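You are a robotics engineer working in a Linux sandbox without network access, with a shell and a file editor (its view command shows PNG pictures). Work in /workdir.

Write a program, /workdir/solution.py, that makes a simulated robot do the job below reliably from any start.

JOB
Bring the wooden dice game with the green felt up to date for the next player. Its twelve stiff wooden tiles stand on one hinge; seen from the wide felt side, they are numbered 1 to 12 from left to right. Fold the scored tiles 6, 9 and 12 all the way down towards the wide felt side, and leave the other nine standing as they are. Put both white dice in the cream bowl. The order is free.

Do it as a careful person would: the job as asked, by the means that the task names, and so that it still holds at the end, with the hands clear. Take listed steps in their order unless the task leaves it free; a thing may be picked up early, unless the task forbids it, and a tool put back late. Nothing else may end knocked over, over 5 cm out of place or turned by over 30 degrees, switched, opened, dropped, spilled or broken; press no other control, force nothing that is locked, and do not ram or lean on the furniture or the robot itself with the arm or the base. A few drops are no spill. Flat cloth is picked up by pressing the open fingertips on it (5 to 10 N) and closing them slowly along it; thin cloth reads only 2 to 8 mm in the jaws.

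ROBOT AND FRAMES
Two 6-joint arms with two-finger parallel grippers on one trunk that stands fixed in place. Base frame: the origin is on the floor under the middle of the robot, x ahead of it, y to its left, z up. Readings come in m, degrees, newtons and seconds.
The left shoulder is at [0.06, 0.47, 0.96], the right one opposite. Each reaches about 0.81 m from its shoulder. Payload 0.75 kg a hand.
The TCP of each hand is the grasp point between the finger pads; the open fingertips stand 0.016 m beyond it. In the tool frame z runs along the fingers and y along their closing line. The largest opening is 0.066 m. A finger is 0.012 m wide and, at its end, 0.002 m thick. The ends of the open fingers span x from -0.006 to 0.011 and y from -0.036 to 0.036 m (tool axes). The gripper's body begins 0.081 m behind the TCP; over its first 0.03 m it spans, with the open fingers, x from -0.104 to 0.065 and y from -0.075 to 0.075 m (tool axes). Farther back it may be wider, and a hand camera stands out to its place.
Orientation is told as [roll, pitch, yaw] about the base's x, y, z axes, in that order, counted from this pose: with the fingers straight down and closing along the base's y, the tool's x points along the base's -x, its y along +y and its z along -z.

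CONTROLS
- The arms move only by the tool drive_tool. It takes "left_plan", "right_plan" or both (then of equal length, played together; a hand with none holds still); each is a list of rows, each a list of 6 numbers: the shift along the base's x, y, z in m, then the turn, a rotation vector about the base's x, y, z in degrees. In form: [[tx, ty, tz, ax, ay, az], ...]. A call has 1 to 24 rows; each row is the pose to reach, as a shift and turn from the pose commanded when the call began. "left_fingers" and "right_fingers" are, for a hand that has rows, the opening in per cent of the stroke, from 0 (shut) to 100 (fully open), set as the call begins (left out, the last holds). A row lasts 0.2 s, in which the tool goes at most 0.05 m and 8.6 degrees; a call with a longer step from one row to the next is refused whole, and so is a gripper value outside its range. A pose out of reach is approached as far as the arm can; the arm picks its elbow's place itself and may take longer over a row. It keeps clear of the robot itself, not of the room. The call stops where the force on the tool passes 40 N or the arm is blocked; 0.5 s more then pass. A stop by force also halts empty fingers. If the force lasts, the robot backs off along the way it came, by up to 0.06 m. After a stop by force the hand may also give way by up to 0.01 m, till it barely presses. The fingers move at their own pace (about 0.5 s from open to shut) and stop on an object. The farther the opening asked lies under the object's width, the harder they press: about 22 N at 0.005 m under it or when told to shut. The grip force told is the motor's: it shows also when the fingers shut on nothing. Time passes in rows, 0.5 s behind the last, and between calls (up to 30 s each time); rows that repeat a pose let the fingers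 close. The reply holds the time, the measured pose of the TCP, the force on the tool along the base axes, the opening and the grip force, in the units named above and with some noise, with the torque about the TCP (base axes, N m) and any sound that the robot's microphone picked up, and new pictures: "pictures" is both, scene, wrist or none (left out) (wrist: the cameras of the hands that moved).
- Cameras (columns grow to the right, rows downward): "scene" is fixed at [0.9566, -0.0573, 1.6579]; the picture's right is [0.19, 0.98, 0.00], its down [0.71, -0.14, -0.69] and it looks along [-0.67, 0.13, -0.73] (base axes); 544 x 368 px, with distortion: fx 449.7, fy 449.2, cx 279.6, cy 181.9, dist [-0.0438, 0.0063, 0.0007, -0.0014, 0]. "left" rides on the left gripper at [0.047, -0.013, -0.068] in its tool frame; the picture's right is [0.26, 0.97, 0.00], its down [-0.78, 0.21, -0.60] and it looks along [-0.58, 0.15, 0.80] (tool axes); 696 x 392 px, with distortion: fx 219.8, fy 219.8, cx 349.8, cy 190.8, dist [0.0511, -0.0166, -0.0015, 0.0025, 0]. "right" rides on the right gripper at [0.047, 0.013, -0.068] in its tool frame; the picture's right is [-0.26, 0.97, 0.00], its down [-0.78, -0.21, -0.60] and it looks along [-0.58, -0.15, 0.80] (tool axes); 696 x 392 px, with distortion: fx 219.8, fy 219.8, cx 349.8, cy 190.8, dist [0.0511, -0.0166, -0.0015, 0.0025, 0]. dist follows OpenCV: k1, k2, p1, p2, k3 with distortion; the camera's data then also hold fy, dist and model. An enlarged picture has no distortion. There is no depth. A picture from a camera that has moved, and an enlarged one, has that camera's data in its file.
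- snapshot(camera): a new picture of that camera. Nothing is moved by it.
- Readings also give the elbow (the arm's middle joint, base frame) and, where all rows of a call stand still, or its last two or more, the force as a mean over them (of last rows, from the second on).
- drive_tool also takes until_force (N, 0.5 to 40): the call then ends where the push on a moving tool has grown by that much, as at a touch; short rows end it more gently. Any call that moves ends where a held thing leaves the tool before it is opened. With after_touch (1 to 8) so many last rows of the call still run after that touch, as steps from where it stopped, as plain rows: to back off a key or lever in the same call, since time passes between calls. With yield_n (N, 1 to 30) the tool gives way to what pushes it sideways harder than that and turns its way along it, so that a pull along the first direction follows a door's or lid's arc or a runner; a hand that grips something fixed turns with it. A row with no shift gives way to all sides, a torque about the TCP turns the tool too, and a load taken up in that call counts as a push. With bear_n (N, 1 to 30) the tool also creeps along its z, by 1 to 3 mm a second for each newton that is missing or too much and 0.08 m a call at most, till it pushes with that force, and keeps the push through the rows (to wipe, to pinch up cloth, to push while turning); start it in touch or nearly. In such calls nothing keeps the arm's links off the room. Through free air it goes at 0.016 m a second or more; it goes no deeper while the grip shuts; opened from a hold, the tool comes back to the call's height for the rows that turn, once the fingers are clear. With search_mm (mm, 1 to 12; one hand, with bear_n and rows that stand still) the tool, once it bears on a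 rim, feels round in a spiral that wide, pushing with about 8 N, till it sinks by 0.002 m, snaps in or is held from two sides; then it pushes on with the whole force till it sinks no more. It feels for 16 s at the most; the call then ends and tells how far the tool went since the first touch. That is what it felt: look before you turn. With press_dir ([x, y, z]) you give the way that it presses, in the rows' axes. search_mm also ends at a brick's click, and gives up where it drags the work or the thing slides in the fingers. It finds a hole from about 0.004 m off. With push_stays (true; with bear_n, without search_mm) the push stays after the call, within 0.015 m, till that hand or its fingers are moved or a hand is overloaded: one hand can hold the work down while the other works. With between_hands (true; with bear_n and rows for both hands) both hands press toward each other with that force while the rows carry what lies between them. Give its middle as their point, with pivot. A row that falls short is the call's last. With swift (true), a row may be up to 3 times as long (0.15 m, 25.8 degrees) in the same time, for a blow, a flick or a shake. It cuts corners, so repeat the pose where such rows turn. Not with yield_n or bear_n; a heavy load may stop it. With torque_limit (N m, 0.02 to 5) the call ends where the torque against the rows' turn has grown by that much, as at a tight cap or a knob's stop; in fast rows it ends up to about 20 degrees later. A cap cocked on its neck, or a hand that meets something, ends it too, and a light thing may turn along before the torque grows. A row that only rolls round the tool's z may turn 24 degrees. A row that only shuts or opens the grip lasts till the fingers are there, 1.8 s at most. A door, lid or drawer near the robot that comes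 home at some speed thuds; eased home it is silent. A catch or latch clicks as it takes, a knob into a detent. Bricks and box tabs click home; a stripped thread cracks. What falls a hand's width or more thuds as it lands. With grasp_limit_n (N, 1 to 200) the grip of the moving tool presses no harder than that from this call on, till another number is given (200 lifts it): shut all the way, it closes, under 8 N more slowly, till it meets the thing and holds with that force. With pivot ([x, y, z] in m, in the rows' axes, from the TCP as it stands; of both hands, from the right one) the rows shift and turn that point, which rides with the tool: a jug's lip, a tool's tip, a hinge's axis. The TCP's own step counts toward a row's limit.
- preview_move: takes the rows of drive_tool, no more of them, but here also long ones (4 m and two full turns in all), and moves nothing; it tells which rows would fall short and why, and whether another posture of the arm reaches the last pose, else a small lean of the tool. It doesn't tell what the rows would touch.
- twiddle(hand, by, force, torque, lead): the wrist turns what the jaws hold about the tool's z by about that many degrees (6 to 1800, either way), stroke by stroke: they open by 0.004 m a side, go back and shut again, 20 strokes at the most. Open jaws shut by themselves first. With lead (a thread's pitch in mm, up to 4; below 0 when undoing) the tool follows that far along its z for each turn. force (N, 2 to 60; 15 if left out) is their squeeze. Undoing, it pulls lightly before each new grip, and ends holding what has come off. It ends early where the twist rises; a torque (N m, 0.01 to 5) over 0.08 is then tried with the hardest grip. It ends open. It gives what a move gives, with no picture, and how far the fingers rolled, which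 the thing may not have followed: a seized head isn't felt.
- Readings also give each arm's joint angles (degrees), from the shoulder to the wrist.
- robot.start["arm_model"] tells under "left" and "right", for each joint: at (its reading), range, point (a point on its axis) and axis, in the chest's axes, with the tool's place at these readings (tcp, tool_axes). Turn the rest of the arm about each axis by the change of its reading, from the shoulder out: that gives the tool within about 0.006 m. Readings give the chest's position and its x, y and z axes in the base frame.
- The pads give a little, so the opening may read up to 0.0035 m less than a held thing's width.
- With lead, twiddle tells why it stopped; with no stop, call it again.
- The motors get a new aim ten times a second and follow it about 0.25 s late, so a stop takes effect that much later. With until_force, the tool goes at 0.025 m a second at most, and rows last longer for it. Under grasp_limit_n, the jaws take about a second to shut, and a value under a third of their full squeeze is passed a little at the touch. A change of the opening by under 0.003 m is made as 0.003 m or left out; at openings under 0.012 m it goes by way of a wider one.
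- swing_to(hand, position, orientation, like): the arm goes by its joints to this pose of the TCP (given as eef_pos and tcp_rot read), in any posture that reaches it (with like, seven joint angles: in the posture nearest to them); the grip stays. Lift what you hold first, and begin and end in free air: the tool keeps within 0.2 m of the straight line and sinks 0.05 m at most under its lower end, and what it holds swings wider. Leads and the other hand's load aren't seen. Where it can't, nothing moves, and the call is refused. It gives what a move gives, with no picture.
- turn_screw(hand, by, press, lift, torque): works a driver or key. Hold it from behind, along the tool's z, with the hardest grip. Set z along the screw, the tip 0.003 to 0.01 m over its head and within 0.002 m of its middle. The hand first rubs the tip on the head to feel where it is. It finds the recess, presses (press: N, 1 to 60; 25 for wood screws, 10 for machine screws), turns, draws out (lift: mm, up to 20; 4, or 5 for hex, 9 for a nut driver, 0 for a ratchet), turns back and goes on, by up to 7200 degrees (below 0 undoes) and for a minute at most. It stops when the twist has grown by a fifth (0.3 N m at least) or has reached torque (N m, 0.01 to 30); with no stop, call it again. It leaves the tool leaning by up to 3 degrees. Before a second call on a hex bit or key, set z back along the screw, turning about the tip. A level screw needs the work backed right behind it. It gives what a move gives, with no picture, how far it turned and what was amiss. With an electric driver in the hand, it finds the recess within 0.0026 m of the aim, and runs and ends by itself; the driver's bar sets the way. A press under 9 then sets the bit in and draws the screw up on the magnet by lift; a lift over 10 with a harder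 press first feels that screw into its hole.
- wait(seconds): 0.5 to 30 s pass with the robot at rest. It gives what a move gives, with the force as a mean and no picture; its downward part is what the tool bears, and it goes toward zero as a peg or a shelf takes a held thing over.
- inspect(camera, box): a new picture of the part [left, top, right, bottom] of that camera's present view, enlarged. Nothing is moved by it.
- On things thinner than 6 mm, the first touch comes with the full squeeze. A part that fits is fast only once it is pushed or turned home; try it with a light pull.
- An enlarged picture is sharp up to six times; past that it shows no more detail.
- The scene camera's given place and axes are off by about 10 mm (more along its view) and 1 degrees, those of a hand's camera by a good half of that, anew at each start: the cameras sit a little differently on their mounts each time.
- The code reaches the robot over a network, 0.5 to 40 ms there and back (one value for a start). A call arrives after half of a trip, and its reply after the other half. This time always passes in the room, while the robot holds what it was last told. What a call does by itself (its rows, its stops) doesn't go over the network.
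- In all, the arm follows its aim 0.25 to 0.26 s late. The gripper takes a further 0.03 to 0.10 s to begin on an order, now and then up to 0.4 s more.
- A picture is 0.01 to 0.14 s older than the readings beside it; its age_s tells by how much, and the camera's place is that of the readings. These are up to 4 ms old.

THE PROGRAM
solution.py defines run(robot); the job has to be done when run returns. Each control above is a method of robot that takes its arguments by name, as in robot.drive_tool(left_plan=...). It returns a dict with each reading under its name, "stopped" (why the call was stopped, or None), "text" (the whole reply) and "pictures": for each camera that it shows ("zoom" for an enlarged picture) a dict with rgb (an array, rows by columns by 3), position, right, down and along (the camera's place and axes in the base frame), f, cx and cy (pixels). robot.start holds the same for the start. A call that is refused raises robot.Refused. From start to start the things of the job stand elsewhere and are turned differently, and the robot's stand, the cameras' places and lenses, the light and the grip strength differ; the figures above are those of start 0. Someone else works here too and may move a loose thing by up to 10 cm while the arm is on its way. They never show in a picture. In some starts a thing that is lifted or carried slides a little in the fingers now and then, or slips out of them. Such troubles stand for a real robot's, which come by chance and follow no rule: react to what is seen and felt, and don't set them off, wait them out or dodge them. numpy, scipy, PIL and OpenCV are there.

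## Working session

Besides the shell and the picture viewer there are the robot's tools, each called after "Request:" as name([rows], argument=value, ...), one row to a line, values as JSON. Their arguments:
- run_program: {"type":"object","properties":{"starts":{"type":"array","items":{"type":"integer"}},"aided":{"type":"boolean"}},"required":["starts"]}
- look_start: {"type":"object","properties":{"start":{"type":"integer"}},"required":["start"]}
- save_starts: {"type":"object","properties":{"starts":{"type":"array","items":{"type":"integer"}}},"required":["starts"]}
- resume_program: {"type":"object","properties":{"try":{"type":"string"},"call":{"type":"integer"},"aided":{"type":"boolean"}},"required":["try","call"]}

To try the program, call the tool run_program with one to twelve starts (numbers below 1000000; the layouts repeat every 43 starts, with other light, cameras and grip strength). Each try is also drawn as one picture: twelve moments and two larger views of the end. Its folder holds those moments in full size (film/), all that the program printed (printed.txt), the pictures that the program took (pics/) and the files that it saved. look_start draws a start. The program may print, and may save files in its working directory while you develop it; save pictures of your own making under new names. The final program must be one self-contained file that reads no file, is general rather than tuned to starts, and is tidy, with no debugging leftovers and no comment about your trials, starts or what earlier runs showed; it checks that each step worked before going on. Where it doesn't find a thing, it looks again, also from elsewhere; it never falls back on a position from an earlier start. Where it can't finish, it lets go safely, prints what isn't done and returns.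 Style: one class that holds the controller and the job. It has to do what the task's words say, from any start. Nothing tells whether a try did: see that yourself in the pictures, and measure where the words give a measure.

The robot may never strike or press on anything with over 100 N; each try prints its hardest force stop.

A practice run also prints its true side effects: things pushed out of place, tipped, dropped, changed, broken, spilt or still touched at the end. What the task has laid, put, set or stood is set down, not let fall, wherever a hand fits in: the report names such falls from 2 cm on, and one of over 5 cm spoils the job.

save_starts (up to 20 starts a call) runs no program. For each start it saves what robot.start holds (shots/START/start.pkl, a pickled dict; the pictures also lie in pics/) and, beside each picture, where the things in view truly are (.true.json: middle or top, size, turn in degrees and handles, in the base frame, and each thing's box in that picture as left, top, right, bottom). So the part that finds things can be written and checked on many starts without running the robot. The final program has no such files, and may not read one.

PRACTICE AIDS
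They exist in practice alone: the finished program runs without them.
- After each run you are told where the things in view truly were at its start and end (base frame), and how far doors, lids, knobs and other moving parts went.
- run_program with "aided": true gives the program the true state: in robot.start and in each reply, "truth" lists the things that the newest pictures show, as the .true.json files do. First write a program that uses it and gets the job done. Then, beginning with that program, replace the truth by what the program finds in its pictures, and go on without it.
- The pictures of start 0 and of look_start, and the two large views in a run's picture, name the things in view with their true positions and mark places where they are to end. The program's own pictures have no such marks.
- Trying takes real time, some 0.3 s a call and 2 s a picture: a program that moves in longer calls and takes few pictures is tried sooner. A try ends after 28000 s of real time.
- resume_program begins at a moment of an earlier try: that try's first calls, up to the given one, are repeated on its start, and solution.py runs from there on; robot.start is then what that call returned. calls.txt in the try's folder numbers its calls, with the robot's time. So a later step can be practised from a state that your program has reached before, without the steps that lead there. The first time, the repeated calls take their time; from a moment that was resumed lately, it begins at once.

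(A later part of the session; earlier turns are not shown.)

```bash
                raise RuntimeError("the %s hand does not come up" % hand)

    def travel(self, hand, tip, rot):
        """Go to a pose above the things, with the other hand out of the way."""
        other = HANDS[1 - HANDS.index(hand)]
        if apart(self.pose(other)[0], tip) < 0.4 and apart(self.pose(other)[0], self.rest(other)) > 0.05:
            self.park(other)
        self.rise(hand)
        self.move(hand, tip, rot)

    def rest(self, hand):
        return self.arm[hand].shoulder * [1, 1, 0] + [0.24, 0, self.counter + 0.22]

    def park(self, hand):
        self.rise(hand)
        self.move(hand, self.rest(hand), STRAIGHT_DOWN, within=0.015)

    # ------------------------------------------------------------ planning

    def azimuth(self, hand, point):
        return bearing(point - self.arm[hand].shoulder)

    def nearer_hand(self, point):
        return min(HANDS, key=lambda hand: apart(point, self.arm[hand].shoulder))

    def strain(self, hand, tips, rot):
        """A cost that grows as the arm nears its full stretch or the wrist its stop."""
        arm = self.arm[hand]
        fingers = arm.bias.T @ rot[:, 2]
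        wrist = tips - arm.hand_length * fingers - arm.shoulder
        span = np.linalg.norm(wrist, axis=-1)
        pitch = np.arcsin(wrist[..., 2] / span) - np.arccos(np.minimum(span / arm.span, 1))
        forearm = unit(wrist * [1, 1, 0]) * np.cos(pitch)[..., None] + np.sin(pitch)[..., None] * UP
        bend = np.arccos(forearm @ fingers)
        return (np.maximum(span - (arm.span - 0.04), 0) / 0.02) ** 2 \
            + (np.maximum(span - (arm.span - 0.008), 0) / 0.001) ** 2 \
            + np.degrees(np.maximum(bend - (arm.wrist_limit - 0.08), 0)) ** 2

    def clearance(self, points, tile=None):
        """How far points are from the counter, the game (but for one tile), the bowl and the dice."""
        gap = points[..., 2] - self.counter
        if self.game is not None:
            local = (points - self.game.origin) @ self.game.rot
            top = FELT_HEIGHT if tile else WALL_HEIGHT + WALL_ROUND
            gap = np.minimum(gap, box_distance(local, np.r_[-GAME_HALF, 0], np.r_[GAME_HALF, top]))
            if gap.min() < 0.06:
                for number, angle in self.angles.items():
                    if number != tile:
                        hinge, axes = tile_frame(number, angle)
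                        gap = np.minimum(gap, box_distance((local - hinge) @ axes, TILE_LOW, TILE_HIGH))
        if self.bowl is not None:
            section = np.stack([apart(points, self.bowl), points[..., 2] - self.bowl[2]], -1)
            wall = np.min([np.linalg.norm(section - a - (b - a) * np.clip(
                (section - a) @ (b - a) / ((b - a) @ (b - a)), 0, 1)[..., None], axis=-1)
                for a, b in zip(BOWL_WALL[:-1], BOWL_WALL[1:])], axis=0)
            under = section[..., 1] < np.interp(section[..., 0], *BOWL_WALL.T, right=-1)
            gap = np.minimum(gap, np.where(under, wall - 0.008, wall))
        return gap

    def cheapest(self, hand, options, opening, tile=None, avoid=()):
        """Of options (cost, tool axes, fingertip path), the best in reach and clear of things."""
        body = hand_points(hand, opening)
        best = SimpleNamespace(cost=np.inf)
        priced = [(cost + self.strain(hand, path, rot).max(), rot, path) for cost, rot, path in options]
        for cost, rot, path in sorted(priced, key=lambda option: option[0]):
            if cost >= best.cost:
                break
            points = path[:, None] + body @ rot.T
            gap = self.clearance(points, tile).min()
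            for point in avoid:
                gap = min(gap, np.linalg.norm(points - point, axis=-1).min() - 0.012)
            cost += (max(0.009 - gap, 0) / 0.003) ** 2
            if cost < best.cost:
                best = SimpleNamespace(cost=cost, rot=rot, path=path, gap=gap, hand=hand)
        return best

    def approach(self, tip, rot):
        """The straight way in along the fingers, from the travel height to a point."""
        return np.array([self.above(tip, rot), tip - 0.04 * rot[:, 2], tip - 0.02 * rot[:, 2], tip])

    def look_from(self, hand, tip, heading=None):
        """Hold the fingertip near a point, as upright as the arm allows."""
        toward = self.azimuth(hand, tip)
        heading = toward if heading is None else heading
        options = [(self.strain(hand, spot, rot) + (tilt / 12) ** 2 + (back / 0.02) ** 2, spot, rot)
                   for tilt in range(0, 45, 4) for rot in [leaning(heading, tilt, toward)]
                   for back in np.arange(0, 0.4, 0.02) for spot in [tip - back * flat(toward)]]
        self.travel(hand, *min(options, key=lambda option: option[0])[1:])

    # ------------------------------------------------------------ seeing

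    def make_view(self, camera, picture):
        """A picture with its camera's best known place, and the images that edges are sought in."""
        red, green, blue = np.moveaxis(cv2.GaussianBlur(picture["rgb"].astype(np.float32), (0, 0), 0.7), -1, 0)
        axes = np.array([picture["right"], picture["down"], picture["along"]]).T
        view = SimpleNamespace(
            camera=camera, rgb=picture["rgb"], pos=np.array(picture["position"], float),
            rot=Rotation.from_matrix(axes).as_matrix(), centre=np.array([picture["cx"], picture["cy"]]),
            focal=np.array([picture["f"], picture.get("fy", picture["f"])]),
            dist=np.array(picture.get("dist", np.zeros(5)), float), hidden=np.zeros(red.shape, bool),
            green=(green - red) / (green + red + 20), light=np.log(red + green + 60),
            white=(blue + 10) / (np.maximum(red, green) + 10), blue=blue / 255)
        view.pivot = view.pos
        if camera in HANDS:
            arm = self.arm[camera]
            read = view.rot @ CAMERA_AXES[camera].T
            view.pivot = view.pos + read @ (TIP - CAMERA_PLACE[camera])
            view.tool = arm.bias @ read
            view.tcp = view.pivot - view.tool @ TIP
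            view.pos, view.rot = view.tcp + view.tool @ arm.camera_place, view.tool @ arm.camera_axes
            for hull in finger_hulls(self.opening(camera)):
                view.hidden |= polygon_mask(view, view.tcp + hull @ view.tool.T)
        return view

    def look(self, camera):
        return self.make_view(camera, self.robot.snapshot(camera=camera)["pictures"][camera])

    def zoom(self, view, point, radius):
        """An enlarged picture of what lies within a radius of a point."""
        size = np.array(view.rgb.shape[1::-1])
        half = size / 2 * np.clip(2 * radius * pixels_per_metre(view, point) / size[1], 1 / 6, 0.98)
        middle = np.clip(project(view, point), half, size - half)
        box = [int(value) for value in np.r_[middle - half, middle + half]]
        return self.make_view(view.camera, self.robot.inspect(camera=view.camera, box=box)["pictures"]["zoom"])

    def calibrate(self, hand):
        """Find how the camera sits on its mount, from the open fingers in its picture."""
        arm = self.arm[hand]
        for aside in (0.15, 0.05, 0.25):
            if arm.calibrated:
                return
            self.grip(hand, STROKE)
            view = self.look(hand)
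            outline = finger_outline(self.opening(hand))
            points, normals, image, least = outline(view, view.tcp, view.tool)[0]
            span = np.arange(-0.0195, 0.02, 0.0013)
            shifts = np.stack(np.meshgrid(span, span, span), -1).reshape(-1, 3)
            shift = best_shift(view, (points[::2], normals[::2], image, least), shifts, 2.5)[0]
            fit = fit_edges(view, view.tcp + shift, view.tool, outline, (8, 6, 4, 3, 2, 2),
                            [0.02] * 3 + [1e-6] + [0.01] * 3, pivot=view.pos)
            if fit.share > 0.85:
                tcp, tool = fit.seen
                arm.camera_place, arm.camera_axes = (view.pos - tcp) @ tool, tool.T @ view.rot
                arm.calibrated = True
            else:
                self.look_from(hand, np.array([0.4, SIDE[hand] * aside, self.counter + 0.16]))
        if not arm.calibrated:
            raise RuntimeError("the %s camera does not show its fingers clearly" % hand)

    def correct_bias(self, view, fit):
        """Things stand upright, so the lean that a fit shows is the hand's own."""
        if view.camera in HANDS:
            arm = self.arm[view.camera]
            arm.bias = turn(-fit.skew * [1, 1, 0]) @ arm.bias

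    def viewpoints(self, near=None):
        """Pictures from one place after another, those closest to a point first."""
        yield self.look("scene")
        spots = [np.array([x, y, self.counter + 0.2]) for x in (0.30, 0.42) for y in (-0.08, 0.12, -0.28, 0.32, -0.48)]
        if near is not None:
            spots.sort(key=lambda spot: apart(spot, near))
        for spot in spots:
            hand = self.nearer_hand(spot)
            self.look_from(hand, spot, self.azimuth(hand, spot) / 3)
            self.calibrate(hand)
            yield self.look(hand)

    def felt_middle(self, view):
        """The middle of the largest green patch on the counter, if it can be the felt."""
        height = self.counter + FELT_HEIGHT
        plan = from_above(view, np.minimum(view.green, 0.6 - view.white + view.green), height) > 0.12
        count, _, stats, middles = cv2.connectedComponentsWithStats(plan.astype(np.uint8))
        if count < 2 or stats[1:, cv2.CC_STAT_AREA].max() * CELL ** 2 < 0.012:
            return None
        column, row = middles[1 + np.argmax(stats[1:, cv2.CC_STAT_AREA])].astype(int)
        return np.r_[GRID[row, column], self.counter]

    def match_game(self, view, middle):
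        """The game's rough place: the turn and shift at which its felt matches the green best."""
        plan = np.nan_to_num(np.sign(from_above(view, view.green, self.counter + FELT_HEIGHT) - 0.1))[::2, ::2]
        half = 56
        plan = np.pad(plan, half)
        span = np.arange(-half, half + 1) * 2 * CELL
        spots = np.stack(np.meshgrid(span, span, [FELT_HEIGHT], indexing="ij"), -1).reshape(-1, 3)
        matches = []
        for yaw in np.radians(np.arange(0, 360, 5)):
            rot = turn(yaw * UP)
            local, eye = spots @ rot, (view.pos - middle) @ rot
            inside = (np.abs(local[:, :2]) < GAME_HALF + 0.015).all(1)
            pattern = np.zeros(len(spots), np.float32)
            pattern[inside] = 2.0 * meets_felt(eye, local[inside] - eye, self.angles) - 1
            score = cv2.matchTemplate(plan, pattern.reshape(len(span), -1), cv2.TM_CCORR)
            row, column = np.unravel_index(np.argmax(score), score.shape)
            matches.append((score.max(), np.r_[GRID[2 * row, 2 * column], self.counter], rot))
        return max(matches, key=lambda match: match[0])[1:]

    def fit_game(self, view, origin, rot, radii):
        """Measure the game and its tiles in a hand's picture; gives the angles seen, or None."""
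        spread = [0.02, 0.02, 0.008, 0.05] + [0.04, 0.04, 1e-6]
        fits = []
        for aside in (0, -0.012, 0.012):
            rough = fit_edges(view, origin + aside * rot[:, 1], rot, game_outline(self.angles, False), radii, spread)
            fits.append(fit_edges(view, *rough.seen, game_outline(self.angles, True), (6, 4, 3, 2, 2), spread))
            fits[-1].skew = turn_of(turn(fits[-1].skew) @ turn(rough.skew))
            if fits[-1].share > 0.8:
                break
        fit = max(fits, key=lambda fit: fit.share)
        if fit.share < 0.6 or fit.count < 80:
            return None
        at, axes = fit.seen
        seen = tile_angles(view, at, axes, self.angles)
        self.angles.update(seen)
        level = turn(np.cross(axes[:, 2], UP))
        self.game = SimpleNamespace(origin=view.pivot + level @ (at - view.pivot), rot=level @ axes)
        self.arm[view.camera].bias = level @ self.arm[view.camera].bias
        return seen

    def find_game(self):
        for view in self.viewpoints(self.game and self.game.origin):
            middle = self.felt_middle(view)
            if middle is None:
                continue
            hand = self.nearer_hand(middle)
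            self.grip(hand, STROKE)
            for back, height in ((0.08, 0.2), (0.11, 0.24)):
                self.look_from(hand, middle + [-back, 0, height], 0.0)
                self.calibrate(hand)
                view = self.look(hand)
                closer = self.felt_middle(view)
                if closer is not None:
                    middle = closer
                    if self.fit_game(view, *self.match_game(view, middle), (24, 16, 10, 6)) is not None:
                        self.counter = self.game.origin[2]
                        return
        raise RuntimeError("the game is not found")

    def fit_bowl(self, view, near=None):
        """Find the bowl by its rim; tells whether the picture shows it."""
        spots = pale_spots(view, self.counter + BOWL_HEIGHT, BOWL_RADIUS - 0.01, BOWL_RADIUS + 0.01, 3, 0.04)[:3]
        guesses = [spot - BOWL_HEIGHT * UP for spot in spots]
        for guess in guesses if near is None else [near] + guesses:
            reach = 0.012 * pixels_per_metre(view, guess + BOWL_HEIGHT * UP)
            fit = fit_edges(view, guess * [1, 1, 0] + self.counter * UP, np.eye(3), rim_outline,
                            [max(3, int(reach * share)) for share in (1, 0.7, 0.4, 0.25, 0.15, 0.12)],
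                            [0.02, 0.02, 0.003, 1e-6, 0.025, 0.025, 1e-6])
            if fit.share > 0.7 and fit.count >= 45 and abs(fit.origin[2] - self.counter) < 0.012:
                self.bowl = fit.origin
                return True
        return False

    def find_bowl(self):
        if not any(self.fit_bowl(view) for view in self.viewpoints(self.bowl)):
            raise RuntimeError("the bowl is not found")

    def fit_die(self, view, guess):
        """Enlarge a spot and fit a die there; gives the fit, or None if it is no die."""
        if not in_sight(view, guess):
            return None
        view = self.zoom(view, guess, 0.028)
        scale = pixels_per_metre(view, guess) / 1000
        span = np.arange(-0.014, 0.0141, 0.001)
        shifts = np.stack(np.meshgrid(span, span, [0]), -1).reshape(-1, 3)
        starts = []
        for yaw in np.radians(np.arange(0, 90, 11.25)):
            shift, score = best_shift(view, die_outline(view, guess, turn(yaw * UP))[0], shifts, 1.2 * scale)
            starts.append((score, guess + shift, turn(yaw * UP)))
        fit = fit_edges(view, *max(starts, key=lambda start: start[0])[1:], die_outline,
                        [max(3, int(scale * mm)) for mm in (3, 2, 1.5, 1, 0.7, 0.5)],
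                        [0.02, 0.02, 0.006, 0.3, 0.03, 0.03, 1e-6])
        pips = dark_spots(view, polygon_mask(view, die_outline(view, *fit.seen)[0][0]))
        if fit.share < 0.6 or fit.count < 32 or not len(pips) or abs(fit.origin[2] - self.counter - DIE_HALF) > 0.02:
            return None
        fit.view = view
        return fit

    def loose_dice(self, view, near=None):
        """The dice outside the bowl that a picture shows, near a point if one is given."""
        spots = pale_spots(view, self.counter + 1.4 * DIE_HALF, 0.002, 0.024, 2, 0.08)
        spots = [spot - 0.4 * DIE_HALF * UP for spot in spots if not self.in_bowl(spot)]
        if near is not None:
            spots = sorted((spot for spot in spots[:8] if apart(spot, near) < 0.15), key=lambda spot: apart(spot, near))
            spots.insert(len([spot for spot in spots if apart(spot, near) < 0.025]), near)
        for spot in spots[:6]:
            fit = self.fit_die(view, spot)
            if fit is not None and not self.in_bowl(fit.origin):
                yield fit

    def in_bowl(self, point):
        return self.bowl is not None and apart(point, self.bowl) < 0.045

    def note_die(self, fit):
        self.dice = [die for die in self.dice if apart(die.origin, fit.origin) > 0.02] + [fit]

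    def find_dice(self, near=None):
        """Look until a die is seen outside the bowl, and note all that this picture shows."""
        self.dice = []
        for view in self.viewpoints(near):
            for fit in self.loose_dice(view):
                self.note_die(fit)
                if len(self.dice) >= DICE - self.placed:
                    break
            if self.dice:
                return
        raise RuntimeError("no die is found outside the bowl")

    def pips_in_bowl(self, view):
        """The places of the pips that show in the bowl."""
        view = self.zoom(view, self.bowl + 0.02 * UP, 0.05)
        floor = self.bowl + 0.025 * UP + 0.045 * flat(np.linspace(0, 2 * np.pi, 24))
        rim = self.bowl + BOWL_HEIGHT * UP + (BOWL_RADIUS - 0.005) * flat(np.linspace(0, 2 * np.pi, 24))
        fingers = cv2.dilate(view.hidden.astype(np.uint8), np.ones((15, 15), np.uint8)) > 0
        pips = dark_spots(view, polygon_mask(view, floor) & polygon_mask(view, rim) & ~fingers)
        height = self.bowl[2] + BOWL_WALL[0, 1] + 1.5 * DIE_HALF
        return on_plane(view, pips, height) if len(pips) else np.zeros((0, 3))

    # ------------------------------------------------------------ tiles

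    def at_tile(self, number, path):
        """Points (x, z) from a tile's hinge, in the base frame."""
        local = tile_frame(number, 0)[0] + np.insert(np.array(path, float), 1, 0, axis=-1)
        return self.game.origin + local @ self.game.rot.T

    def plan_stroke(self, number, path):
        """The hand and its lean for a stroke at a tile."""
        points = self.at_tile(number, [(-0.02, 0.095), *path])
        plans = []
        for hand in HANDS:
            toward, facing = self.azimuth(hand, points[-1]), bearing(self.game.rot[:, 0])
            if np.cos(facing - toward) < 0:
                facing += np.pi
            options = [((tilt / 15) ** 2 + (twist / 15) ** 2, leaning(facing + np.radians(twist), tilt, way), points)
                       for tilt in range(0, 37, 3) for twist in (-15, 0, 15) for way in (toward, facing)]
            plans.append(self.cheapest(hand, options, 0.0, tile=number))
        return min(plans, key=lambda plan: plan.cost)

    def check_tile(self, hand, number, rot):
        """Hover over a tile and measure the game from there; gives the angles seen."""
        for _ in range(4):
            hover = self.at_tile(number, (-0.02, 0.095))
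            self.travel(hand, hover, rot)
            self.calibrate(hand)
            self.grip(hand, 0.0)
            seen = self.fit_game(self.look(hand), self.game.origin, self.game.rot, (16, 10, 6))
            if seen is None:
                self.find_game()
            elif np.linalg.norm(self.at_tile(number, (-0.02, 0.095)) - hover) < 0.015:
                return seen
        raise RuntimeError("tile %d cannot be made out" % number)

    def push_tile(self, number, path):
        """Set the shut fingertips at the start of a path and push the tile along it."""
        plan = self.plan_stroke(number, path)
        hand, rot = plan.hand, plan.rot
        if plan.cost > 30:
            raise RuntimeError("tile %d is out of reach" % number)
        self.check_tile(hand, number, rot)
        self.move(hand, self.at_tile(number, (path[0][0], 0.056)), rot, within=0.003)
        if self.fit_game(self.look(hand), self.game.origin, self.game.rot, (10, 6)) is None:
            raise RuntimeError("the game is not where it was seen")
        if self.move(hand, self.at_tile(number, path[0]), rot, within=0.002, tries=7, step=0.01) > 0.005:
            raise RuntimeError("the fingertips do not get to tile %d" % number)
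        for point in path[1:]:
            self.move(hand, self.at_tile(number, point), rot, within=0.003, tries=3, step=0.006)
        self.move(hand, self.at_tile(number, (path[-1][0], 0.07)), rot, within=0.01, step=0.015)
        return self.check_tile(hand, number, rot)

    def tiles_wrong(self):
        return [number for number in sorted(self.angles, reverse=True)
                if abs(self.angles[number] - (FOLDED_DEG if number in SCORED else 0)) > 8]

    def set_tiles(self):
        for number in SCORED:
            self.push_tile(number, FOLD_PATH)

    # ------------------------------------------------------------ dice

    def plan_pick(self, hand, die):
        """The lean at which the jaws close on two faces of a die."""
        toward = self.azimuth(hand, die.origin)
        options = []
        for face in bearing(die.rot[:, 0]) + np.arange(4) * np.pi / 2:
            for twist in (0, -10, 10):
                heading = face + np.radians(twist)
                if np.cos(heading - toward) > -0.2:
                    for tilt in range(0, 41, 4):
                        rot = leaning(heading, tilt, heading)
                        cost = (tilt / 16) ** 2 + (twist / 8) ** 2 + 2 * (1 - np.cos(heading - toward))
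                        options.append((cost, rot, self.approach(self.grasp_point(die, rot), rot)))
        others = [other.origin for other in self.dice if apart(other.origin, die.origin) > 0.012]
        return self.cheapest(hand, options, PICK_OPENING, avoid=others)

    @staticmethod
    def grasp_point(die, rot):
        return die.origin + 0.0045 * rot[:, 2]

    def plan_release(self, hand, pips=()):
        """Where in the bowl, and at what lean, to set a die down."""
        toward = self.azimuth(hand, self.bowl)
        spots = [self.bowl + radius * way for radius in (0.012, 0.022, 0.032)
                 for way in flat(toward + np.arange(8) * np.pi / 4)]
        options = []
        for tilt in range(0, 45, 4):
            for twist in (-30, -15, 0, 15, 30):
                rot = leaning(toward + np.radians(twist), tilt, toward)
                for spot in spots:
                    radius = apart(spot, self.bowl)
                    crowding = sum([max(0.022 - apart(spot, pip), 0) / 0.003 for pip in pips]) / max(len(pips), 1)
                    floor = np.interp(radius + DIE_HALF / 2, *BOWL_WALL.T)
                    for drop in (0.003, 0.008, 0.013):
                        tip = spot + (floor + DIE_HALF + drop) * UP + 0.0045 * rot[:, 2]
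                        cost = ((tilt / 20) ** 2 + (twist / 30) ** 2 + (radius / 0.025) ** 2
                                + ((floor - BOWL_WALL[0, 1] + drop) / 0.007) ** 2 + crowding ** 2)
                        options.append((cost, rot, self.approach(tip, rot)))
        return self.cheapest(hand, options, RELEASE_OPENING, avoid=pips)

    def pick(self, hand, die):
        """Close in on a die, looking again at every stage, and lift it."""
        self.grip(hand, STROKE)
        for _ in range(4):
            plan = self.plan_pick(hand, die)
            if plan.cost > 30:
                raise RuntimeError("the die is out of the %s hand's reach" % hand)
            self.travel(hand, plan.path[0], plan.rot)
            self.calibrate(hand)
            seen = next(self.loose_dice(self.look(hand), die.origin), None)
            if seen is None:
                raise RuntimeError("the die is not where it was seen")
            self.correct_bias(seen.view, seen)
            self.dice = [other for other in self.dice if other is not die]
            self.note_die(seen)
            settled, die = apart(seen.origin, die.origin) < 0.012, seen
            if settled:
                break
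        plan = self.plan_pick(hand, die)
        self.grip(hand, PICK_OPENING)
        self.move(hand, plan.path[0], plan.rot, within=0.01)
        for back, allowed in ((0.035, 0.012), (0.012, 0.006)):
            self.move(hand, self.grasp_point(die, plan.rot) - back * plan.rot[:, 2], plan.rot, within=0.003, step=0.015)
            seen = self.fit_die(self.look(hand), die.origin)
            if seen is None or apart(seen.origin, die.origin) > allowed:
                raise RuntimeError("the die is not where it was seen")
            die = seen
        self.counter = die.origin[2] - DIE_HALF
        self.move(hand, self.grasp_point(die, plan.rot), plan.rot, within=0.0015, step=0.006)
        self.grip(hand, 0.0)
        if not DIE_HALF < self.opening(hand) < 2.5 * DIE_HALF:
            self.grip(hand, PICK_OPENING)
            raise RuntimeError("the fingers did not close on the die")
        self.arm[hand].holding = True
        self.dice = [other for other in self.dice if apart(other.origin, die.origin) > 0.012]
        self.rise(hand)

    def release(self, hand):
        self.arm[hand].holding = False
        self.grip(hand, RELEASE_OPENING)
        self.rise(hand)

    def put_in_bowl(self, hand):
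        plan = self.plan_release(hand)
        for _ in range(5):
            if plan.cost > 40:
                raise RuntimeError("the bowl is out of the %s hand's reach" % hand)
            self.travel(hand, plan.path[0], plan.rot)
            view, before = self.look(hand), self.bowl
            if not self.fit_bowl(view, before):
                self.find_bowl()
                plan = self.plan_release(hand)
                continue
            plan = self.plan_release(hand, self.pips_in_bowl(view))
            if apart(self.bowl, before) > 0.012:
                continue
            self.move(hand, plan.path[0], plan.rot, within=0.01)
            self.move(hand, self.above(plan.path[-1], plan.rot, BOWL_HEIGHT + 0.015), plan.rot, within=0.004)
            before = self.bowl
            if not self.fit_bowl(self.look(hand), before) or apart(self.bowl, before) > 0.01:
                continue
            self.move(hand, plan.path[-1] + self.bowl - before, plan.rot, within=0.002, tries=4, step=0.01)
            self.release(hand)
            self.grip(hand, STROKE)
            view = self.look(hand)
            self.fit_bowl(view, self.bowl)
            self.pips_in_bowl(view)
            self.placed += 1
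            return
        raise RuntimeError("the bowl cannot be made out")

    def move_die(self):
        self.find_bowl()
        self.find_dice()
        die = self.dice[0]
        hand = min(HANDS, key=lambda hand: self.plan_pick(hand, die).cost + self.plan_release(hand).cost)
        self.pick(hand, die)
        self.put_in_bowl(hand)
        self.park(hand)

    # ------------------------------------------------------------ the whole

    def run(self):
        self.find_game()
        self.set_tiles()
        for hand in HANDS:
            self.park(hand)
        while self.placed < DICE:
            self.move_die()


def run(robot):
    DiceGameJob(robot).run()
E
cat > tail.py <<'E'


# ======== development logging ========
import pickle as _pk, traceback as _tb, time as _time
_LOG, _TR = [], []
def _strip(r):
    r = {k: v for k, v in r.items() if k != 'text' or r.get('stopped')}
    if 'pictures' in r: r['pictures'] = {c: {k: v for k, v in p.items() if k != 'rgb'} for c, p in r['pictures'].items()}
    return r
class _Proxy:
    def __init__(s, r): s._r = r; s.start = r.start; s.Refused = r.Refused
    def __getattr__(s, n):
        f = getattr(s._r, n)
        def g(**k):
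            r = f(**k); _LOG.append((n, k, _strip(r)))
            if r.get('stopped'): _t('STOPPED', r['stopped'])
            return r
        return g
def _f(a):
    if isinstance(a, np.ndarray): return str(np.round(a, 4).tolist()) if a.size <= 3 else '(%s)' % (a.shape,)
    if isinstance(a, (float, np.floating)): return '%.4g' % a
    if isinstance(a, dict): return '{' + ' '.join('%s:%s' % (k, _f(v)) for k, v in a.items()) + '}'
    if isinstance(a, SimpleNamespace):
        if hasattr(a, 'rgb'): return a.camera
        if hasattr(a, 'share'): return 'fit(%s yaw %.0f skew %s n %d sh %.2f)' % (_f(a.origin), np.degrees(bearing(a.rot[:, 0])), np.round(np.degrees(a.skew), 1).tolist(), a.count, a.share)
        if hasattr(a, 'gap'): return 'plan(%s cost %.1f gap %.1f tilt %.0f head %.0f end %s)' % (a.hand, a.cost, a.gap * 1000, np.degrees(np.arccos(min(1, -a.rot[2, 2]))), np.degrees(bearing(-a.rot[:, 0])), _f(a.path[-1]))
    return str(a)[:90]
def _t(*a): _TR.append('%d/%d ' % (len(_LOG), sum(len(x[2].get('pictures') or ()) for x in _LOG)) + ' '.join(_f(x) for x in a))
def _wrap(name, show):
    f = getattr(DiceGameJob, name, None)
    if f is None: return
    def g(self, *a, **k):
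        if show is None: _t('>>', name, *a[:2])
        try: r = f(self, *a, **k)
        except Exception as e: _t('!!', name, repr(e)); raise
        if show: _t(name, *show(self, a, k, r))
        return r
    setattr(DiceGameJob, name, g)
for _n in ('find_game', 'find_bowl', 'find_dice', 'push_tile', 'pick', 'put_in_bowl', 'put_on_counter', 'park', 'release'): _wrap(_n, None)
_wrap('move', lambda s, a, k, r: (a[0], a[1], 'err', np.round((s.pose(a[0])[0] - a[1]) * 1000, 1), 'F', np.round(s.state[a[0] + '_contact_force'])))
_wrap('grip', lambda s, a, k, r: (a[0], a[1], s.opening(a[0])))
_wrap('fit_game', lambda s, a, k, r: (r and {n: int(v) for n, v in sorted(r.items())}, s.game and s.game.origin, s.game and np.degrees(bearing(s.game.rot[:, 0])), 'bias', np.round(np.degrees(turn_of(s.arm[a[0].camera].bias)), 1)))
_wrap('fit_bowl', lambda s, a, k, r: (a[0], r, s.bowl))
_wrap('fit_die', lambda s, a, k, r: (a[0], a[1], r is not None))
_wrap('pips_in_bowl', lambda s, a, k, r: (np.round((r - s.bowl)[:, :2] * 1000).astype(int).tolist(),))
_wrap('cheapest', lambda s, a, k, r: (r,))
_fe = fit_edges
def fit_edges(view, origin, rot, outline, *a, **k):
    r = _fe(view, origin, rot, outline, *a, **k); _t('   ', outline.__qualname__[:6], r)
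    if _HOOK: _HOOK(view, outline, r)
    return r
_HOOK = None
_run = run
def run(robot):
    try: _run(_Proxy(robot))
    except Exception: print(_tb.format_exc()[-700:])
    finally:
        if not getattr(robot, '__dict__', {}).get('offline'):
            _pk.dump((_strip(robot.start), _LOG), open('log.pkl', 'wb')); open('trace.txt', 'w').write('\n'.join(_TR) + '\n')
E
cat > mk.sh <<'E'
#!/bin/bash
# mk.sh dev [extra.py] | final
if [ "$1" = final ]; then cp core.py solution.py; else cat core.py $2 tail.py > solution.py; fi
python3 -m py_compile solution.py
E
chmod +x mk.sh
cat > offl.py <<'E'
# offline check of the detectors on the saved starts
import pickle,json,time,numpy as np,core as C
from types import SimpleNamespace as N
for s in range(30):
    d=pickle.load(open(f'shots/{s}/start.pkl','rb')); J=C.DiceGameJob(N(start=d)); T=json.load(open(f'shots/{s}/pics/000_scene.true.json'))['things']
    g=[t for t in T if t['name']=='dice game'][0]['centre']; b=[t for t in T if t['name']=='bowl'][0]['centre']; dice=[t['centre'] for t in T if t['name']=='dice']
    v=J.make_view('scene',d['pictures']['scene']); t0=time.time()
    m=J.felt_middle(v); ok=J.fit_bowl(v)
    sp=[p for p in C.pale_spots(v,0.92+0.0112,0.002,0.024,2,0.08) if not J.in_bowl(p)]
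    rank=[[i for i,p in enumerate(sp) if C.apart(p,np.array(x))<0.035][:2] for x in dice]
    print(s,'game',None if m is None else np.round((m-g)[:2]*1000),'bowl',ok and np.round((J.bowl-b)[:2]*1000),'dice',rank,len(sp),round(time.time()-t0,1))
E
python3 offl.py
```

```text
/dev/vda        252G  1.7G   80G   3% /
0 game [16. -1.] bowl False dice [[1], [0]] 49 0.3
1 game [  8. -20.] bowl [26. 20.] dice [[0], [1]] 34 0.2
2 game [-14.  -3.] bowl [20. 12.] dice [[2, 18], [0]] 49 0.2
3 game [-10.   7.] bowl [10. 10.] dice [[0], [2]] 48 0.2
4 game [3. 9.] bowl [11. 13.] dice [[0], [1, 36]] 46 0.2
5 game [4. 6.] bowl [10. 11.] dice [[0, 6], [1]] 39 0.2
6 game [ 33. -19.] bowl [56. 26.] dice [[0], []] 42 0.2
7 game [ 9. 13.] bowl [-13.   8.] dice [[1], [0, 22]] 57 0.2
8 game [5. 7.] bowl [24. -8.] dice [[0], [1, 14]] 21 0.2
9 game [ 27. -21.] bowl [28. 27.] dice [[0], [1]] 45 0.2
10 game [ -8. -56.] bowl [ 6. 26.] dice [[], [1]] 42 0.2
11 game [ 2. -1.] bowl False dice [[1], [0, 27]] 37 0.2
12 game [-22.  -8.] bowl [ 13. -11.] dice [[0], [1, 32]] 36 0.2
13 game [ 26. -27.] bowl [19. 37.] dice [[0], [1]] 59 0.2
14 game [-22.  42.] bowl [ 2. -2.] dice [[1], [0]] 30 0.2
15 game [43. 21.] bowl [-7. -3.] dice [[0], [1]] 48 0.2
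16 game [12.  8.] bowl [ 9. 10.] dice [[1], [0]] 30 0.2
17 game [ 9. 15.] bowl [-15.   8.] dice [[1, 63], [0]] 67 0.2
18 game [ 16. -14.] bowl [19. 21.] dice [[0], [1]] 42 0.2
19 game [16. 25.] bowl [1. 4.] dice [[1], [0]] 29 0.2
20 game [15. -7.] bowl [12. 16.] dice [[0], [1]] 48 0.2
21 game [24.  0.] bowl [15. 14.] dice [[0], [0, 1]] 35 0.2
22 game [16. 67.] bowl [10. -6.] dice [[0], []] 40 0.2
23 game [-7.  1.] bowl [-11.  -0.] dice [[1], [0, 15]] 32 0.2
24 game [  3. -23.] bowl [-5. -3.] dice [[0], [1]] 79 0.2
25 game [  3. -25.] bowl [25. -7.] dice [[1, 12], [0, 35]] 41 0.2
26 game [-8. 48.] bowl [ 20. -41.] dice [[0, 14], [1]] 20 0.2
27 game [ 3. -5.] bowl False dice [[2], []] 53 0.2
28 game [15. 15.] bowl [13. -2.] dice [[1], [0]] 28 0.2
29 game [-14.  59.] bowl [ 5. -8.] dice [[0, 18], [1]] 29 0.2
```

```bash
cd /workdir && ls -la && cat mk.sh && cat tail.py && cat dev.py
```

```text
total 13852
drwxr-xr-x  6 agent agent    4096 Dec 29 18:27 .
drwxr-xr-x 22 root  root     4096 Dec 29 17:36 ..
-rw-r--r--  1 agent agent     638 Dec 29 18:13 an1.py
-rw-r--r--  1 agent agent    4187 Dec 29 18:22 body.py
-rw-r--r--  1 agent agent   49575 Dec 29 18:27 core.py
-rw-r--r--  1 agent agent     904 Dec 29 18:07 dev.py
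-rw-r--r--  1 agent agent    2063 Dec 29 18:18 fing.py
-rw-r--r--  1 agent agent    2378 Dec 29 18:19 fing2.py
-rw-r--r--  1 agent agent    7795 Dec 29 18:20 game.py
-rw-r--r--  1 agent agent    1338 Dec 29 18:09 kin.py
-rw-r--r--  1 agent agent 3891637 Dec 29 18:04 m_scene0.png
-rw-r--r--  1 agent agent 3947115 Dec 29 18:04 m_scene1.png
-rw-r--r--  1 agent agent 2043792 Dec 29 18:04 m_scene2.png
-rwxr-xr-x  1 agent agent     173 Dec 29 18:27 mk.sh
-rw-r--r--  1 agent agent    5173 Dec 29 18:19 mounts.pkl
-rw-r--r--  1 agent agent     912 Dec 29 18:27 offl.py
drwxr-xr-x  2 agent agent    4096 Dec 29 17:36 pics
drwxr-xr-x  8 agent agent    4096 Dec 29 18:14 runs
drwxr-xr-x 32 agent agent    4096 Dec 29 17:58 shots
-rw-r--r--  1 agent agent    4911 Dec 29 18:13 solution.py
drwxr-xr-x  3 agent agent    4096 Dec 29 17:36 start0
-rw-r--r--  1 agent agent    1009 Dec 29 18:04 summ.py
-rw-r--r--  1 agent agent    3328 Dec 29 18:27 tail.py
-rw-r--r--  1 agent agent 1275138 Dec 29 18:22 v1.png
-rw-r--r--  1 agent agent 2859342 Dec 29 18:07 v2.png
-rw-r--r--  1 agent agent    1795 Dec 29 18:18 vis.py
#!/bin/bash
# mk.sh dev [extra.py] | final
if [ "$1" = final ]; then cp core.py solution.py; else cat core.py $2 tail.py > solution.py; fi
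python3 -m py_compile solution.py


# ======== development logging ========
import pickle as _pk, traceback as _tb, time as _time
_LOG, _TR = [], []
def _strip(r):
    r = {k: v for k, v in r.items() if k != 'text' or r.get('stopped')}
    if 'pictures' in r: r['pictures'] = {c: {k: v for k, v in p.items() if k != 'rgb'} for c, p in r['pictures'].items()}
    return r
class _Proxy:
    def __init__(s, r): s._r = r; s.start = r.start; s.Refused = r.Refused
    def __getattr__(s, n):
        f = getattr(s._r, n)
        def g(**k):
            r = f(**k); _LOG.append((n, k, _strip(r)))
            if r.get('stopped'): _t('STOPPED', r['stopped'])
            return r
        return g
def _f(a):
    if isinstance(a, np.ndarray): return str(np.round(a, 4).tolist()) if a.size <= 3 else '(%s)' % (a.shape,)
    if isinstance(a, (float, np.floating)): return '%.4g' % a
    if isinstance(a, dict): return '{' + ' '.join('%s:%s' % (k, _f(v)) for k, v in a.items()) + '}'
    if isinstance(a, SimpleNamespace):
        if hasattr(a, 'rgb'): return a.camera
        if hasattr(a, 'share'): return 'fit(%s yaw %.0f skew %s n %d sh %.2f)' % (_f(a.origin), np.degrees(bearing(a.rot[:, 0])), np.round(np.degrees(a.skew), 1).tolist(), a.count, a.share)
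        if hasattr(a, 'gap'): return 'plan(%s cost %.1f gap %.1f tilt %.0f head %.0f end %s)' % (a.hand, a.cost, a.gap * 1000, np.degrees(np.arccos(min(1, -a.rot[2, 2]))), np.degrees(bearing(-a.rot[:, 0])), _f(a.path[-1]))
    return str(a)[:90]
def _t(*a): _TR.append('%d/%d ' % (len(_LOG), sum(len(x[2].get('pictures') or ()) for x in _LOG)) + ' '.join(_f(x) for x in a))
def _wrap(name, show):
    f = getattr(DiceGameJob, name, None)
    if f is None: return
    def g(self, *a, **k):
        if show is None: _t('>>', name, *a[:2])
        try: r = f(self, *a, **k)
        except Exception as e: _t('!!', name, repr(e)); raise
        if show: _t(name, *show(self, a, k, r))
        return r
    setattr(DiceGameJob, name, g)
for _n in ('find_game', 'find_bowl', 'find_dice', 'push_tile', 'pick', 'put_in_bowl', 'put_on_counter', 'park', 'release'): _wrap(_n, None)
_wrap('move', lambda s, a, k, r: (a[0], a[1], 'err', np.round((s.pose(a[0])[0] - a[1]) * 1000, 1), 'F', np.round(s.state[a[0] + '_contact_force'])))
_wrap('grip', lambda s, a, k, r: (a[0], a[1], s.opening(a[0])))
_wrap('fit_game', lambda s, a, k, r: (r and {n: int(v) for n, v in sorted(r.items())}, s.game and s.game.origin, s.game and np.degrees(bearing(s.game.rot[:, 0])), 'bias', np.round(np.degrees(turn_of(s.arm[a[0].camera].bias)), 1)))
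_wrap('fit_bowl', lambda s, a, k, r: (a[0], r, s.bowl))
_wrap('fit_die', lambda s, a, k, r: (a[0], a[1], r is not None))
_wrap('pips_in_bowl', lambda s, a, k, r: (np.round((r - s.bowl)[:, :2] * 1000).astype(int).tolist(),))
_wrap('cheapest', lambda s, a, k, r: (r,))
_fe = fit_edges
def fit_edges(view, origin, rot, outline, *a, **k):
    r = _fe(view, origin, rot, outline, *a, **k); _t('   ', outline.__qualname__[:6], r)
    if _HOOK: _HOOK(view, outline, r)
    return r
_HOOK = None
_run = run
def run(robot):
    try: _run(_Proxy(robot))
    except Exception: print(_tb.format_exc()[-700:])
    finally:
        if not getattr(robot, '__dict__', {}).get('offline'):
            _pk.dump((_strip(robot.start), _LOG), open('log.pkl', 'wb')); open('trace.txt', 'w').write('\n'.join(_TR) + '\n')
import pickle,numpy as np,cv2
def load(run,name='log.pkl'): return pickle.load(open(f'/workdir/runs/{run}/{name}','rb'))
def pic(q): return list(q['pictures'].values())[0]
def mont(ims,cols,path,labels=None,size=None):
    if size is None: size=(max(i.shape[1] for i in ims),max(i.shape[0] for i in ims))
    out=[]
    for k,im in enumerate(ims):
        s=min(size[0]/im.shape[1],size[1]/im.shape[0])
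        if abs(s-1)>1e-3: im=cv2.resize(im,None,fx=s,fy=s,interpolation=cv2.INTER_AREA if s<1 else cv2.INTER_CUBIC)
        if im.ndim==2: im=np.dstack([im]*3)
        c=np.zeros((size[1],size[0],3),np.uint8); c[:im.shape[0],:im.shape[1]]=im[:size[1],:size[0],::-1]
        if labels: cv2.putText(c,str(labels[k]),(4,16),0,0.55,(0,0,255),2)
        out.append(c)
    while len(out)%cols: out.append(out[0]*0)
    cv2.imwrite(path,np.vstack([np.hstack(out[i:i+cols]) for i in range(0,len(out),cols)]))
```

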